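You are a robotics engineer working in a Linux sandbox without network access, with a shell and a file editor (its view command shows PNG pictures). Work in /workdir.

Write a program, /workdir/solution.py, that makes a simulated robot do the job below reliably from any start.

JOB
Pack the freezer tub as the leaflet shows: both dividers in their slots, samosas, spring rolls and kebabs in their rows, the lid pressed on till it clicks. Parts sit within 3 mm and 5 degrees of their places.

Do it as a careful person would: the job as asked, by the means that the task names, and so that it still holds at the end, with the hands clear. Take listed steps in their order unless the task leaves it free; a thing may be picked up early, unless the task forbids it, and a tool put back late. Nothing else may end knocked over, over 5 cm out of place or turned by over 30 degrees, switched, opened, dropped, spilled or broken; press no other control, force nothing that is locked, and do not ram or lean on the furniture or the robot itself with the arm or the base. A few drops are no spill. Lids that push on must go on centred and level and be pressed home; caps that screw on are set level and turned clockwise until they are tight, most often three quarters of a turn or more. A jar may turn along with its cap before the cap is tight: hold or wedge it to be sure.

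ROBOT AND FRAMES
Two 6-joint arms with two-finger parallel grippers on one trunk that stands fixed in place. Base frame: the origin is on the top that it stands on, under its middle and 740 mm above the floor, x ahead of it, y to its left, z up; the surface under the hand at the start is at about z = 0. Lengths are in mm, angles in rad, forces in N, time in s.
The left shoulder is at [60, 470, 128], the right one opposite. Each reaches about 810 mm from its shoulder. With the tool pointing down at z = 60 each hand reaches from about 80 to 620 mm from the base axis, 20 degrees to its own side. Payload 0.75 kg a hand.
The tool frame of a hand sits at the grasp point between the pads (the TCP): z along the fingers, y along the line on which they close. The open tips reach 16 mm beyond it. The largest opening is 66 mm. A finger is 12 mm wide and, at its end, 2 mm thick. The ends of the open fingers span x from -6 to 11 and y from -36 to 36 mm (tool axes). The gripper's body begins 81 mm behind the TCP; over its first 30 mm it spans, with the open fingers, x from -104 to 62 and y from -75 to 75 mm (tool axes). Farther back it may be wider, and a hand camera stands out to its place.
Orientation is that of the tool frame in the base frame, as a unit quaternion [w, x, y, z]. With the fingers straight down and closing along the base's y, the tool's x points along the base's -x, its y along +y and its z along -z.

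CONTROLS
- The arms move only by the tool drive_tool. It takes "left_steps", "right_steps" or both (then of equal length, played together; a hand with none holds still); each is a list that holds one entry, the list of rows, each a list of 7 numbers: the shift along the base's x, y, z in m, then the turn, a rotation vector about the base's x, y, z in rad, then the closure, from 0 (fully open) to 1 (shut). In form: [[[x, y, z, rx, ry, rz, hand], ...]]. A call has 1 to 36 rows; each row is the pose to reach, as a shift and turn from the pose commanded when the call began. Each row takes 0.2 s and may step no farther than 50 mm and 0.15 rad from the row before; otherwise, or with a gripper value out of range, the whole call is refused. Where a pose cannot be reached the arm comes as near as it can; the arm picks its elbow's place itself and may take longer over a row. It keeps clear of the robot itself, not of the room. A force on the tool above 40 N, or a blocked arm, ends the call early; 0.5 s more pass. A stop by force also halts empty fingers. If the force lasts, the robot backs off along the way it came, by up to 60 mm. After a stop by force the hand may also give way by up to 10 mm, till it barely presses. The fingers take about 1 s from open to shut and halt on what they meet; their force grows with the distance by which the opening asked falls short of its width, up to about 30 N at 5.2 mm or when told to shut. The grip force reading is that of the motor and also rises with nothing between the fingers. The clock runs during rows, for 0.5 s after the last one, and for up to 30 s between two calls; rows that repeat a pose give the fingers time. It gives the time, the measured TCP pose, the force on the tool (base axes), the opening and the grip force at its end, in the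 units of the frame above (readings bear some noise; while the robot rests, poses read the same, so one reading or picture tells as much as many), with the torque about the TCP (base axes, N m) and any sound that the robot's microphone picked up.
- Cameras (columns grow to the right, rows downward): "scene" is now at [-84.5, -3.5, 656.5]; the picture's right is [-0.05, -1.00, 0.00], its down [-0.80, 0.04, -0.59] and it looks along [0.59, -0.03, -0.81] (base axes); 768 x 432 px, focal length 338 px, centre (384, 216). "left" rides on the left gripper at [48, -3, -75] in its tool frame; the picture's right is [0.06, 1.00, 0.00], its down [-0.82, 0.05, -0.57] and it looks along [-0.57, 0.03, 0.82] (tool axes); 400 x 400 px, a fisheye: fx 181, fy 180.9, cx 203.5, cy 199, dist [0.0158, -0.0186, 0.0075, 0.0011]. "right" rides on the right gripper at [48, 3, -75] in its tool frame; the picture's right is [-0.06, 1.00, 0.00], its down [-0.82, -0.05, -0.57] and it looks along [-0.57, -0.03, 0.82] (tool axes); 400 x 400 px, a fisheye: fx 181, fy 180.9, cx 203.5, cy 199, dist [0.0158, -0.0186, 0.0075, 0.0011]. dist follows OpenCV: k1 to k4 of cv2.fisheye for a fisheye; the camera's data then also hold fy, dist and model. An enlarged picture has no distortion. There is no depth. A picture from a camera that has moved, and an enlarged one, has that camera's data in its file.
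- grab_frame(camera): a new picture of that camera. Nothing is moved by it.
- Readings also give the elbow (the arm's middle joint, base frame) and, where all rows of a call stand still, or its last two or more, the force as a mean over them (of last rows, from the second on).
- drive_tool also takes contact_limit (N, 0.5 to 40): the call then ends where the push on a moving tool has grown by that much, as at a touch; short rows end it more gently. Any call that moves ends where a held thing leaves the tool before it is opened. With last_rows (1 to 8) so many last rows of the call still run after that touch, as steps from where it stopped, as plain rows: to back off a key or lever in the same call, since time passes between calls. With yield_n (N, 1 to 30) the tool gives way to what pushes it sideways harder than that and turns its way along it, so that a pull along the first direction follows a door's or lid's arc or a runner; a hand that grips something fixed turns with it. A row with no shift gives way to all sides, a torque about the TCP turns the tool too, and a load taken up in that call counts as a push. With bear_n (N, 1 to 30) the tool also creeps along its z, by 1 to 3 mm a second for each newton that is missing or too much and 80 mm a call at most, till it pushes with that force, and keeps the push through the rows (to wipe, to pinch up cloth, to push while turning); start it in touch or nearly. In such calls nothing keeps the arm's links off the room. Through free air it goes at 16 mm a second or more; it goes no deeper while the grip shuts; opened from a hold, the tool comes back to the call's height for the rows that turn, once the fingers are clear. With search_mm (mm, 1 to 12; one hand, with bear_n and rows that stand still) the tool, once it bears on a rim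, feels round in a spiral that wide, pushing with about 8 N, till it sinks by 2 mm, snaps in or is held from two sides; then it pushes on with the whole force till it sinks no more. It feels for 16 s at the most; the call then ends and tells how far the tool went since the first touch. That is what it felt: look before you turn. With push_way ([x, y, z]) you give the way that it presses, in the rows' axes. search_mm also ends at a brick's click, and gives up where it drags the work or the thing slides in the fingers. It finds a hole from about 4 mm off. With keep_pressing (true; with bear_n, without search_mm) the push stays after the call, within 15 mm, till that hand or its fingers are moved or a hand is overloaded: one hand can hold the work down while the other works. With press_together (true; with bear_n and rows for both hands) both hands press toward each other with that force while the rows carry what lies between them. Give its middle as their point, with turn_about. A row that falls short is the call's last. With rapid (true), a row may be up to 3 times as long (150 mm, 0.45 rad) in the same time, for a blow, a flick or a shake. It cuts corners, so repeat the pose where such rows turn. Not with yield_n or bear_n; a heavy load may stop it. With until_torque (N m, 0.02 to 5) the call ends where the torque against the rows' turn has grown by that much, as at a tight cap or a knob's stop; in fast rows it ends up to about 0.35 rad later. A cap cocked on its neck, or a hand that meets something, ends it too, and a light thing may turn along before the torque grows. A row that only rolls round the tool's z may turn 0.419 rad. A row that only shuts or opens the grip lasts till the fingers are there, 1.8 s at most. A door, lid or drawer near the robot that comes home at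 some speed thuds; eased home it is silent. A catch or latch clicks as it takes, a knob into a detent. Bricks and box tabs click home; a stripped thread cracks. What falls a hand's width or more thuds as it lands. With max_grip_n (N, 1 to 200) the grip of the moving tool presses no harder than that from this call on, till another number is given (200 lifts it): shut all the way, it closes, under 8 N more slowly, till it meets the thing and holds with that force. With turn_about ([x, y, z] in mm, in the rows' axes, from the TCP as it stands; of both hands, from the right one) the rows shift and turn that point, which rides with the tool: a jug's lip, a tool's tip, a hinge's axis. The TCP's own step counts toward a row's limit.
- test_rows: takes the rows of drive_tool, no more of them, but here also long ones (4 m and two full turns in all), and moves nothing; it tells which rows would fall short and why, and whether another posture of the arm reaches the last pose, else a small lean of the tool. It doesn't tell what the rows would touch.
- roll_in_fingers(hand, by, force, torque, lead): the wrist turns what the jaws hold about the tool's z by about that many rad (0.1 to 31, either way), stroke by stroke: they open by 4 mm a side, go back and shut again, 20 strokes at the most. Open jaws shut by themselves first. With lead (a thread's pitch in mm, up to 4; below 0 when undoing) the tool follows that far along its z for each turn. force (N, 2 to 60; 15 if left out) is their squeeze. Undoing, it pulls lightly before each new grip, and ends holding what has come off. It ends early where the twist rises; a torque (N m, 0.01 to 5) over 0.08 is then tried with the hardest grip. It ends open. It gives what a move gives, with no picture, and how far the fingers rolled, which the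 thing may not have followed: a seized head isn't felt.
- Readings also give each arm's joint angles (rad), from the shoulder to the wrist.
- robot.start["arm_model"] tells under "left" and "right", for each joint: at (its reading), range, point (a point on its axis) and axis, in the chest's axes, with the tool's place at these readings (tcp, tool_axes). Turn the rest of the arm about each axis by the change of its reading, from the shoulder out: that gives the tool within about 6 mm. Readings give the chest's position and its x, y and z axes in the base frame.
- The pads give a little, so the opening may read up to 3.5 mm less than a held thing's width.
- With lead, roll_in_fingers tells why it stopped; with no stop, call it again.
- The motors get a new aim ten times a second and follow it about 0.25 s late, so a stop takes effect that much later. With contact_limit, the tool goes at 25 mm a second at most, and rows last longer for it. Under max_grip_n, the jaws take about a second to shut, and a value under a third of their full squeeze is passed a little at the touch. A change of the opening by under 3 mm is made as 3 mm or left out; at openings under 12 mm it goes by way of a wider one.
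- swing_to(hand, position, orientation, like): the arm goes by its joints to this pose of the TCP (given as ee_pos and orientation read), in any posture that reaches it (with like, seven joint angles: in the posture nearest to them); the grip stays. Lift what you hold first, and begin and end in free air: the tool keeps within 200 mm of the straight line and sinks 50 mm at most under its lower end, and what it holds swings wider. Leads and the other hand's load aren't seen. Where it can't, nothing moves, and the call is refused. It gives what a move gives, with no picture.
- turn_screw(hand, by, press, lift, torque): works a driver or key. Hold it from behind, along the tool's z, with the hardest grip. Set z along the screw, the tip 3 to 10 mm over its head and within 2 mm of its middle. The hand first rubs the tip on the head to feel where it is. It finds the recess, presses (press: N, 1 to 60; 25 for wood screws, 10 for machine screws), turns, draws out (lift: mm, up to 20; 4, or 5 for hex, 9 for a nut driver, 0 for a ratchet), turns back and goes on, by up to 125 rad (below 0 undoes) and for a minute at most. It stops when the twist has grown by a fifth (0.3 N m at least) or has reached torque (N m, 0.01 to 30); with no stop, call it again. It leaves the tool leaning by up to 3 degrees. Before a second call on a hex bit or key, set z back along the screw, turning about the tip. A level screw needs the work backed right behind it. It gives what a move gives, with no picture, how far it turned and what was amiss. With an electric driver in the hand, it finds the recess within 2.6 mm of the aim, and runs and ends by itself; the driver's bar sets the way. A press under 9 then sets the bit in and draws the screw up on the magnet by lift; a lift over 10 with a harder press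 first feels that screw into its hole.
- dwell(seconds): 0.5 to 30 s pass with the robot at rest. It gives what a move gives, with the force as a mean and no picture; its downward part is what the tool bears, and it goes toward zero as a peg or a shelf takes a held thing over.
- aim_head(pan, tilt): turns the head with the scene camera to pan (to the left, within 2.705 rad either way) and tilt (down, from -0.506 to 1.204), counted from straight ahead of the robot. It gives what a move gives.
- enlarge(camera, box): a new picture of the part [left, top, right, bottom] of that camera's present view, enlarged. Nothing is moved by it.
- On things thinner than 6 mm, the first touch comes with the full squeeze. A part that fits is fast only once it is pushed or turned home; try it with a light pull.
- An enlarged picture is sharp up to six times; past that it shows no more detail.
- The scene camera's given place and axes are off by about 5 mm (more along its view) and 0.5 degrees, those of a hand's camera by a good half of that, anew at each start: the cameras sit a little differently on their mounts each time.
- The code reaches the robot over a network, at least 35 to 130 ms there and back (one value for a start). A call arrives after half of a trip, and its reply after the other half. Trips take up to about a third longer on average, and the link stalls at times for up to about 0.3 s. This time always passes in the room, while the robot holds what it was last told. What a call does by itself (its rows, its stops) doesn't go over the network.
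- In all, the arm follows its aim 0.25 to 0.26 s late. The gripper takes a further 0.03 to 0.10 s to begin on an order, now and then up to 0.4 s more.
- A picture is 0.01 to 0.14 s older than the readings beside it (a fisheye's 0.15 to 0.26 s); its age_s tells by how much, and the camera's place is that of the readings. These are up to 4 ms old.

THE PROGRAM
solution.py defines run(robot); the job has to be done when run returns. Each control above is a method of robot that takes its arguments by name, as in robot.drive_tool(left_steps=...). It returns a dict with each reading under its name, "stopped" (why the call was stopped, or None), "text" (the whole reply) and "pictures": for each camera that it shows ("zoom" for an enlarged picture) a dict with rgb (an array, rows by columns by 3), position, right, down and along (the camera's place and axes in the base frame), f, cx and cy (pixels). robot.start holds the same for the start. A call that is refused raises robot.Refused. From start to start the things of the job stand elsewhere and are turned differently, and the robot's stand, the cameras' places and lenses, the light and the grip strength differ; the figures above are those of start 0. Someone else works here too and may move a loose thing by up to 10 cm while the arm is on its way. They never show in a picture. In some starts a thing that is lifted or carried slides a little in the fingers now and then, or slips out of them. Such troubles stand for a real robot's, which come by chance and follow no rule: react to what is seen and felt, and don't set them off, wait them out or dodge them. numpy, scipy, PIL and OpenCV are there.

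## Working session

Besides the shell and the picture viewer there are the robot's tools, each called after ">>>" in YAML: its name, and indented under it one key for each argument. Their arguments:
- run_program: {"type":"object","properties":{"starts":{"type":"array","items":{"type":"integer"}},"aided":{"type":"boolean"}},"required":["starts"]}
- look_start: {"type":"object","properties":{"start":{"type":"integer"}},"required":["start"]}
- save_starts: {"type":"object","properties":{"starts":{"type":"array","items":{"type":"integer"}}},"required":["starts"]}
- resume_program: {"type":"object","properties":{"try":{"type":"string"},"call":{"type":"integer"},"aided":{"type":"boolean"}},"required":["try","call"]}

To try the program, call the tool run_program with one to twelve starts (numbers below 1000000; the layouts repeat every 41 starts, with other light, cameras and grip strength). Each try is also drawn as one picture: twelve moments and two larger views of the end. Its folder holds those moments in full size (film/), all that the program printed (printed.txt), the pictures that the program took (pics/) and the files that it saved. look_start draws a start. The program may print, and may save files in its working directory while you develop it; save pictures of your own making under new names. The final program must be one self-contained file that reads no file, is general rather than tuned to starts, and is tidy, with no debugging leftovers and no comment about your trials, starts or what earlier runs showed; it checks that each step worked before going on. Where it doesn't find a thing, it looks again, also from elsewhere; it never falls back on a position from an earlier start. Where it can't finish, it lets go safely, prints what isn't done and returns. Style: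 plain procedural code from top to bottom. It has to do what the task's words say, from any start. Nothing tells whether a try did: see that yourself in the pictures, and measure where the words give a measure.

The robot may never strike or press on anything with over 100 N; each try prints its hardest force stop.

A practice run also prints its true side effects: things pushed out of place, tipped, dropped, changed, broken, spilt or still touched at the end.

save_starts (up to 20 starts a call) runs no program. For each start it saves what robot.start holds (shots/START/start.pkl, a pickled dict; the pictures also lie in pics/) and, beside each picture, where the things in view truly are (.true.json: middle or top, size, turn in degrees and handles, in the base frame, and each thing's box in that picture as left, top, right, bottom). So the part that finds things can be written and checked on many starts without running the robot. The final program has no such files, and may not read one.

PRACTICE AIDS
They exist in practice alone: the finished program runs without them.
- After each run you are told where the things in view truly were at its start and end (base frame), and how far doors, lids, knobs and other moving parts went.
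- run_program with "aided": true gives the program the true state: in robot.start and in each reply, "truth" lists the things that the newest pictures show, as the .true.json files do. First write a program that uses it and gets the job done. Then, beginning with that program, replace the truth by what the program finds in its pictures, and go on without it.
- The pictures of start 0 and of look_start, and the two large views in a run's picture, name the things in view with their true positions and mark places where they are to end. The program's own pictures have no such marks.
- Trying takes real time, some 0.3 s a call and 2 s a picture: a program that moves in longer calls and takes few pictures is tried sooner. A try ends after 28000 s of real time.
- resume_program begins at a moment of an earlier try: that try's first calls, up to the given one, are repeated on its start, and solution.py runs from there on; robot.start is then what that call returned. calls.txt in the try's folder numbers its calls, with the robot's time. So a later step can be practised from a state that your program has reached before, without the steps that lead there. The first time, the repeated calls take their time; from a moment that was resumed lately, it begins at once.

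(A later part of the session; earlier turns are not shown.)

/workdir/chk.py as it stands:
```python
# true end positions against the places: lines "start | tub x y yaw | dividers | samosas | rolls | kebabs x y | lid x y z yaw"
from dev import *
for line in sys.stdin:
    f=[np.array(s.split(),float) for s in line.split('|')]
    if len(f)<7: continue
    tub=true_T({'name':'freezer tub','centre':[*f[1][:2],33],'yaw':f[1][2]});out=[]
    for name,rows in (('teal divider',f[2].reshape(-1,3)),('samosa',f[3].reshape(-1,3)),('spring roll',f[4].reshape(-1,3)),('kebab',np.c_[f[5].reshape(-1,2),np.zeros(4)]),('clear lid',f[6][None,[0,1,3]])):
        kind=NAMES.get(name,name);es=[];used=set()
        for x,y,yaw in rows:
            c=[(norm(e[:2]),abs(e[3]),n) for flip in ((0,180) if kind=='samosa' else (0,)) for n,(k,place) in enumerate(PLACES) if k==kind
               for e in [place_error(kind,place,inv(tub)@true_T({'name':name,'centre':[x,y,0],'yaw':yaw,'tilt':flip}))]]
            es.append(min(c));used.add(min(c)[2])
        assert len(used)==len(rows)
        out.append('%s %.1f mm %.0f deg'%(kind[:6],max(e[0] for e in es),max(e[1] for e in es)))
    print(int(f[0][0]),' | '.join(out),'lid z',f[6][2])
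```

>>> run_program:
  starts: [7015,7023,7031,7039,7047]

```text
start 7015: the program ran to its end; ended at 1169 s after 663 calls; force stops 0; side effects: none; picture: runs/056_start7015/film.png
truly, at the start (base frame, mm): freezer tub middle [402.0, -58.0, 33.0], turned -90.0 degrees; teal divider middle [245.0, -58.0, 38.0], turned -90.0 degrees; teal divider middle [205.0, -58.0, 38.0], turned -90.0 degrees; samosa middle [126.0, 314.0, 11.0], turned -37.0 degrees; samosa middle [353.0, 223.0, 23.0], turned -102.0 degrees; samosa middle [453.0, 226.0, 23.0], turned -86.0 degrees; spring roll middle [396.0, 335.0, 24.0], turned 143.0 degrees; spring roll middle [538.0, 255.0, 19.0], turned 56.0 degrees; spring roll middle [272.0, 359.0, 24.0], turned -91.0 degrees; spring roll middle [288.0, 154.0, 24.0], turned 180.0 degrees; kebab middle [454.0, 136.0, 21.0], turned 93.0 degrees; kebab middle [385.0, 137.0, 21.0], turned -20.0 degrees; kebab middle [155.0, 209.0, 9.0], turned -139.0 degrees; kebab middle [199.0, 101.0, 21.0], turned -63.0 degrees; clear lid middle [350.0, -350.0, 27.0], turned 0.0 degrees; white divider holder middle [225.0, -58.0, 22.0], turned -90.0 degrees
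truly, at the end (base frame, mm): freezer tub middle [402.0, -56.0, 33.0], turned -90.0 degrees; teal divider middle [403.0, -7.0, 34.0], turned -180.0 degrees; teal divider middle [403.0, -112.0, 34.0], turned -180.0 degrees; samosa middle [398.0, 29.0, 27.0], turned 150.0 degrees; samosa middle [471.0, 40.0, 27.0], turned 28.0 degrees; samosa middle [326.0, 27.0, 27.0], turned 150.0 degrees; spring roll middle [375.0, -60.0, 28.0], turned 90.0 degrees; spring roll middle [321.0, -60.0, 28.0], turned -90.0 degrees; spring roll middle [482.0, -60.0, 28.0], turned 91.0 degrees; spring roll middle [428.0, -60.0, 28.0], turned 90.0 degrees; kebab middle [322.0, -149.0, 25.0], turned 169.0 degrees; kebab middle [428.0, -151.0, 25.0], turned -5.0 degrees; kebab middle [376.0, -151.0, 25.0], turned -138.0 degrees; kebab middle [482.0, -150.0, 25.0], turned -76.0 degrees; clear lid middle [402.0, -56.0, 61.0], turned 90.0 degrees; yellow napkin middle [387.0, -643.0, 18.0], its own corners [[355.0, -667.0, 1.0], [272.0, -608.0, 13.0], [461.0, -671.0, 18.0], [484.0, -709.0, 1.0]], 20% lying open
The tub is packed and closed.

start 7023: the program ran to its end; ended at 952 s after 547 calls; force stops 0; side effects: none; picture: runs/056_start7023/film.png
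truly, at the start (base frame, mm): freezer tub middle [402.0, -8.0, 33.0], turned -90.0 degrees; teal divider middle [245.0, -8.0, 38.0], turned -90.0 degrees; teal divider middle [205.0, -8.0, 38.0], turned -90.0 degrees; samosa middle [107.0, 211.0, 11.0], turned -3.0 degrees; samosa middle [353.0, 273.0, 23.0], turned -102.0 degrees; samosa middle [453.0, 276.0, 23.0], turned -86.0 degrees; spring roll middle [426.0, 360.0, 24.0], turned 45.0 degrees; spring roll middle [551.0, 295.0, 12.0], turned 121.0 degrees; spring roll middle [270.0, 352.0, 24.0], turned 3.0 degrees; spring roll middle [184.0, 278.0, 24.0], turned 109.0 degrees; kebab middle [496.0, 195.0, 21.0], turned 129.0 degrees; kebab middle [385.0, 187.0, 21.0], turned -20.0 degrees; kebab middle [144.0, 134.0, 9.0], turned 77.0 degrees; kebab middle [260.0, 207.0, 21.0], turned -94.0 degrees; clear lid middle [335.0, -322.0, 27.0], turned 26.0 degrees; yellow napkin middle [386.0, -594.0, 18.0], its own corners [[355.0, -617.0, 1.0], [272.0, -558.0, 13.0], [461.0, -622.0, 18.0], [483.0, -660.0, 1.0]], 20% lying open
truly, at the end (base frame, mm): freezer tub middle [402.0, -7.0, 33.0], turned -90.0 degrees; teal divider middle [402.0, -63.0, 34.0], turned -180.0 degrees; teal divider middle [402.0, 41.0, 34.0], turned 0.0 degrees; samosa middle [481.0, 85.0, 27.0], turned -90.0 degrees; samosa middle [326.0, 77.0, 27.0], turned 151.0 degrees; samosa middle [410.0, 85.0, 27.0], turned -90.0 degrees; spring roll middle [483.0, -11.0, 28.0], turned -90.0 degrees; spring roll middle [321.0, -11.0, 28.0], turned -90.0 degrees; spring roll middle [428.0, -10.0, 28.0], turned -90.0 degrees; spring roll middle [375.0, -11.0, 28.0], turned 90.0 degrees; kebab middle [321.0, -103.0, 25.0], turned 113.0 degrees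; kebab middle [428.0, -102.0, 25.0], turned -96.0 degrees; kebab middle [482.0, -102.0, 25.0], turned -13.0 degrees; kebab middle [374.0, -102.0, 25.0], turned -170.0 degrees; clear lid middle [402.0, -7.0, 61.0], turned 90.0 degrees; yellow napkin middle [386.0, -594.0, 18.0], its own corners [[355.0, -617.0, 1.0], [272.0, -558.0, 13.0], [461.0, -622.0, 18.0], [483.0, -660.0, 1.0]], 20% lying open
The tub is packed and closed.

start 7031: the program ran to its end; ended at 1279 s after 729 calls; force stops 0; side effects: none; picture: runs/056_start7031/film.png
truly, at the start (base frame, mm): freezer tub middle [402.0, -8.0, 33.0], turned -90.0 degrees; teal divider middle [245.0, -8.0, 38.0], turned -90.0 degrees; teal divider middle [205.0, -8.0, 38.0], turned -90.0 degrees; samosa middle [194.0, 181.0, 23.0], turned -108.0 degrees; samosa middle [353.0, 273.0, 23.0], turned -102.0 degrees; samosa middle [453.0, 276.0, 23.0], turned -86.0 degrees; spring roll middle [478.0, 384.0, 24.0], turned 173.0 degrees; spring roll middle [365.0, 380.0, 24.0], turned -94.0 degrees; spring roll middle [295.0, 380.0, 24.0], turned -88.0 degrees; spring roll middle [220.0, 475.0, 12.0], turned 1.0 degrees; kebab middle [465.0, 187.0, 21.0], turned -90.0 degrees; kebab middle [400.0, 175.0, 21.0], turned -11.0 degrees; kebab middle [260.0, 283.0, 21.0], turned -126.0 degrees; kebab middle [130.0, 318.0, 9.0], turned 107.0 degrees; clear lid middle [350.0, -300.0, 27.0], turned 0.0 degrees; yellow napkin middle [386.0, -594.0, 18.0], its own corners [[355.0, -617.0, 1.0], [272.0, -558.0, 13.0], [461.0, -622.0, 18.0], [483.0, -660.0, 1.0]], 20% lying open
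truly, at the end (base frame, mm): freezer tub middle [402.0, -2.0, 33.0], turned -90.0 degrees; teal divider middle [402.0, 47.0, 34.0], turned 0.0 degrees; teal divider middle [402.0, -58.0, 34.0], turned 180.0 degrees; samosa middle [470.0, 81.0, 27.0], turned 150.0 degrees; samosa middle [397.0, 82.0, 27.0], turned 151.0 degrees; samosa middle [337.0, 90.0, 27.0], turned -90.0 degrees; spring roll middle [483.0, -6.0, 28.0], turned 90.0 degrees; spring roll middle [375.0, -6.0, 28.0], turned -90.0 degrees; spring roll middle [429.0, -6.0, 28.0], turned -89.0 degrees; spring roll middle [321.0, -6.0, 28.0], turned 91.0 degrees; kebab middle [429.0, -96.0, 25.0], turned -135.0 degrees; kebab middle [482.0, -96.0, 25.0], turned -62.0 degrees; kebab middle [375.0, -97.0, 25.0], turned 144.0 degrees; kebab middle [322.0, -96.0, 25.0], turned -163.0 degrees; clear lid middle [402.0, -2.0, 61.0], turned 90.0 degrees; yellow napkin middle [386.0, -594.0, 18.0], its own corners [[355.0, -617.0, 1.0], [272.0, -558.0, 13.0], [461.0, -622.0, 18.0], [483.0, -660.0, 1.0]], 20% lying open
The tub is packed and closed.

start 7039: the program ran to its end; ended at 1114 s after 662 calls; force stops 0; side effects: none; picture: runs/056_start7039/film.png
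truly, at the start (base frame, mm): freezer tub middle [402.0, -108.0, 33.0], turned -90.0 degrees; teal divider middle [245.0, -108.0, 38.0], turned -90.0 degrees; teal divider middle [205.0, -108.0, 38.0], turned -90.0 degrees; samosa middle [141.0, 270.0, 11.0], turned 137.0 degrees; samosa middle [353.0, 173.0, 23.0], turned -102.0 degrees; samosa middle [459.0, 229.0, 23.0], turned -174.0 degrees; spring roll middle [506.0, 319.0, 24.0], turned -112.0 degrees; spring roll middle [427.0, 317.0, 24.0], turned 41.0 degrees; spring roll middle [295.0, 280.0, 24.0], turned -88.0 degrees; spring roll middle [236.0, 196.0, 24.0], turned -72.0 degrees; kebab middle [497.0, 110.0, 21.0], turned 116.0 degrees; kebab middle [385.0, 87.0, 21.0], turned -20.0 degrees; kebab middle [131.0, 89.0, 9.0], turned 134.0 degrees; kebab middle [116.0, 11.0, 9.0], turned -55.0 degrees; clear lid middle [318.0, -447.0, 27.0], turned -180.0 degrees; yellow napkin middle [386.0, -694.0, 18.0], its own corners [[355.0, -717.0, 1.0], [272.0, -658.0, 13.0], [461.0, -722.0, 18.0], [483.0, -760.0, 1.0]], 20% lying open
truly, at the end (base frame, mm): freezer tub middle [402.0, -109.0, 33.0], turned -90.0 degrees; teal divider middle [403.0, -165.0, 34.0], turned -180.0 degrees; teal divider middle [403.0, -59.0, 34.0], turned -180.0 degrees; samosa middle [326.0, -12.0, 27.0], turned 31.0 degrees; samosa middle [471.0, -24.0, 27.0], turned 151.0 degrees; samosa middle [398.0, -24.0, 27.0], turned 151.0 degrees; spring roll middle [430.0, -113.0, 28.0], turned 91.0 degrees; spring roll middle [376.0, -112.0, 28.0], turned -90.0 degrees; spring roll middle [320.0, -113.0, 28.0], turned -90.0 degrees; spring roll middle [483.0, -113.0, 28.0], turned -90.0 degrees; kebab middle [322.0, -204.0,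 25.0], turned -109.0 degrees; kebab middle [377.0, -204.0, 25.0], turned -20.0 degrees; kebab middle [484.0, -202.0, 25.0], turned 135.0 degrees; kebab middle [430.0, -203.0, 25.0], turned 34.0 degrees; clear lid middle [402.0, -109.0, 61.0], turned -90.0 degrees; yellow napkin middle [386.0, -694.0, 18.0], its own corners [[355.0, -717.0, 1.0], [272.0, -658.0, 13.0], [461.0, -722.0, 18.0], [483.0, -760.0, 1.0]], 20% lying open
The tub is packed and closed.

start 7047: the program ran to its end; ended at 1101 s after 646 calls; force stops 0; side effects: none; picture: runs/056_start7047/film.png
truly, at the start (base frame, mm): freezer tub middle [402.0, -8.0, 33.0], turned -90.0 degrees; teal divider middle [245.0, -8.0, 38.0], turned -90.0 degrees; teal divider middle [205.0, -8.0, 38.0], turned -90.0 degrees; samosa middle [221.0, 404.0, 23.0], turned -44.0 degrees; samosa middle [384.0, 276.0, 23.0], turned -66.0 degrees; samosa middle [534.0, 373.0, 14.0], turned -28.0 degrees; spring roll middle [456.0, 310.0, 24.0], turned 88.0 degrees; spring roll middle [365.0, 380.0, 24.0], turned -94.0 degrees; spring roll middle [219.0, 211.0, 24.0], turned -120.0 degrees; spring roll middle [130.0, 167.0, 12.0], turned 141.0 degrees; kebab middle [492.0, 214.0, 21.0], turned 123.0 degrees; kebab middle [385.0, 187.0, 21.0], turned -20.0 degrees; kebab middle [172.0, 292.0, 17.0], turned 14.0 degrees; kebab middle [297.0, 214.0, 21.0], turned -175.0 degrees; clear lid middle [350.0, -300.0, 27.0], turned 0.0 degrees; yellow napkin middle [386.0, -594.0, 18.0], its own corners [[355.0, -617.0, 1.0], [272.0, -558.0, 13.0], [461.0, -622.0, 18.0], [483.0, -660.0, 1.0]], 20% lying open
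truly, at the end (base frame, mm): freezer tub middle [402.0, -7.0, 33.0], turned -90.0 degrees; teal divider middle [402.0, -63.0, 34.0], turned 180.0 degrees; teal divider middle [403.0, 42.0, 34.0], turned 0.0 degrees; samosa middle [410.0, 85.0, 27.0], turned -90.0 degrees; samosa middle [471.0, 76.0, 27.0], turned 150.0 degrees; samosa middle [338.0, 85.0, 27.0], turned -90.0 degrees; spring roll middle [376.0, -10.0, 28.0], turned 90.0 degrees; spring roll middle [322.0, -10.0, 28.0], turned -90.0 degrees; spring roll middle [484.0, -10.0, 28.0], turned 90.0 degrees; spring roll middle [429.0, -10.0, 28.0], turned 90.0 degrees; kebab middle [375.0, -103.0, 25.0], turned 3.0 degrees; kebab middle [482.0, -101.0, 25.0], turned 54.0 degrees; kebab middle [321.0, -101.0, 25.0], turned 67.0 degrees; kebab middle [429.0, -102.0, 25.0], turned 138.0 degrees; clear lid middle [402.0, -7.0, 61.0], turned 90.0 degrees; yellow napkin middle [386.0, -594.0, 18.0], its own corners [[355.0, -617.0, 1.0], [272.0, -558.0, 13.0], [461.0, -622.0, 18.0], [483.0, -660.0, 1.0]], 20% lying open
The tub is packed and closed.
```

```bash
cd /workdir && python chk.py <<'EOF'
7015|402 -56 -90|403 -7 -180 403 -112 -180|398 29 150 471 40 28 326 27 150|375 -60 90 321 -60 -90 482 -60 91 428 -60 90|322 -149 428 -151 376 -151 482 -150|402 -56 61 90
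7023|402 -7 -90|402 -63 -180 402 41 0|481 85 -90 326 77 151 410 85 -90|483 -11 -90 321 -11 -90 428 -10 -90 375 -11 90|321 -103 428 -102 482 -102 374 -102|402 -7 61 90
7031|402 -2 -90|402 47 0 402 -58 180|470 81 150 397 82 151 337 90 -90|483 -6 90 375 -6 -90 429 -6 -89 321 -6 91|429 -96 482 -96 375 -97 322 -96|402 -2 61 90
7039|402 -109 -90|403 -165 -180 403 -59 -180|326 -12 31 471 -24 151 398 -24 151|430 -113 91 376 -112 -90 320 -113 -90 483 -113 -90|322 -204 377 -204 484 -202 430 -203|402 -109 61 -90
7047|402 -7 -90|402 -63 180 403 42 0|410 85 -90 471 76 150 338 85 -90|376 -10 90 322 -10 -90 484 -10 90 429 -10 90|375 -103 482 -101 321 -101 429 -102|402 -7 61 90
EOF
cmp solution.py runs/056_start7047/solution.py && cmp solution.py runs/055_start7011/solution.py && echo same; grep -n "^import\|^from" solution.py; grep -c "open(\|pickle\|truth\|#D" solution.py
python - <<'EOF'
import pickle,glob
n=k=0
for r in sorted(glob.glob('/workdir/runs/05[24]_*')+glob.glob('/workdir/runs/049_*')+glob.glob('/workdir/runs/050_*')):
    t=open(r+'/notes.txt').read();n+=1;s=t.count('held thing left');k+=s>0
    if s: print(r[-14:],s,'DROPPED' in t)
print(k,'of',n)
EOF
```

```text
7015 divide 1.0 mm 0 deg | samosa 2.0 mm 2 deg | spring 1.1 mm 1 deg | kebab 2.1 mm 0 deg | lid 0.0 mm 0 deg lid z 61.0
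7023 divide 1.0 mm 0 deg | samosa 1.6 mm 1 deg | spring 1.1 mm 0 deg | kebab 1.2 mm 0 deg | lid 0.0 mm 0 deg lid z 61.0
7031 divide 0.0 mm 0 deg | samosa 1.6 mm 1 deg | spring 0.5 mm 1 deg | kebab 1.3 mm 0 deg | lid 0.0 mm 0 deg lid z 61.0
7039 divide 1.4 mm 0 deg | samosa 1.1 mm 1 deg | spring 1.1 mm 1 deg | kebab 2.1 mm 0 deg | lid 0.0 mm 0 deg lid z 61.0
7047 divide 1.0 mm 0 deg | samosa 1.3 mm 0 deg | spring 1.1 mm 0 deg | kebab 1.3 mm 0 deg | lid 0.0 mm 0 deg lid z 61.0
same
7:import contextlib
8:import itertools
10:import cv2
11:import numpy as np
12:from scipy.ndimage import gaussian_filter
13:from scipy.optimize import least_squares
14:from scipy.spatial import ConvexHull, cKDTree
15:from scipy.spatial.transform import Rotation
0
ns/049_start62 1 False
ns/049_start68 1 False
ns/050_start68 1 False
s/052_start502 2 False
s/052_start508 2 False
ns/054_start31 3 False
ns/054_start75 4 False
7 of 27
```

View /workdir/runs/056_start7047/film.png

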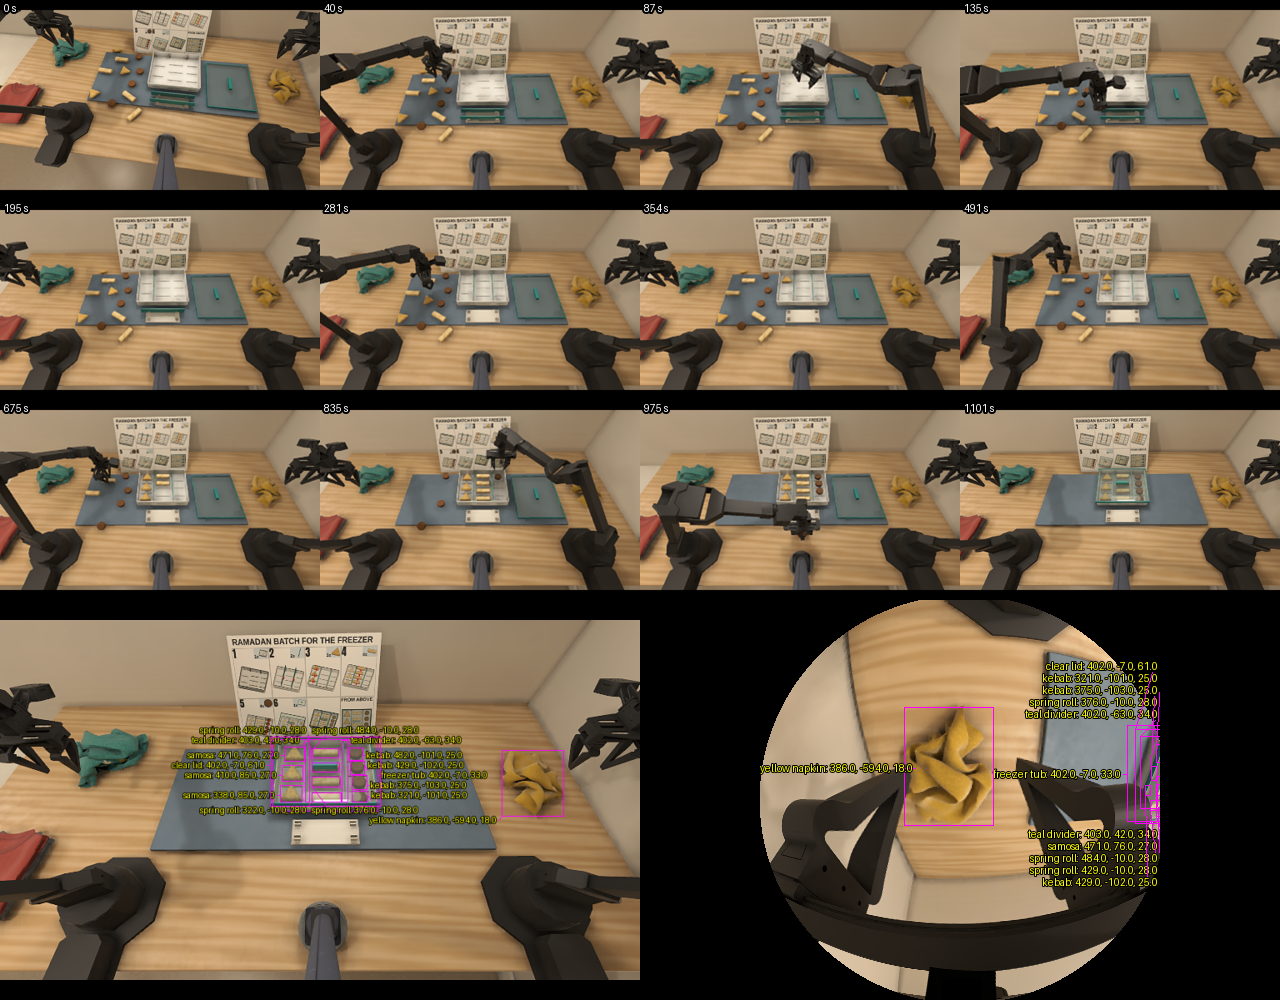

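```bash
cd /workdir && cmp solution.py tmp/solution_055.py && echo "identical to tested build" && python3 -c "import ast;ast.parse(open('solution.py').read());print('parses')" && wc -l solution.py && grep -nE "open\(|pickle|imwrite|imread|np\.(load|save)|truth" solution.py; ls runs | tail -12
```

```text
identical to tested build
parses
1872 solution.py
054_start75
054_start78
055_start7011
055_start7019
055_start7027
055_start7035
055_start7043
056_start7015
056_start7023
056_start7031
056_start7039
056_start7047
```

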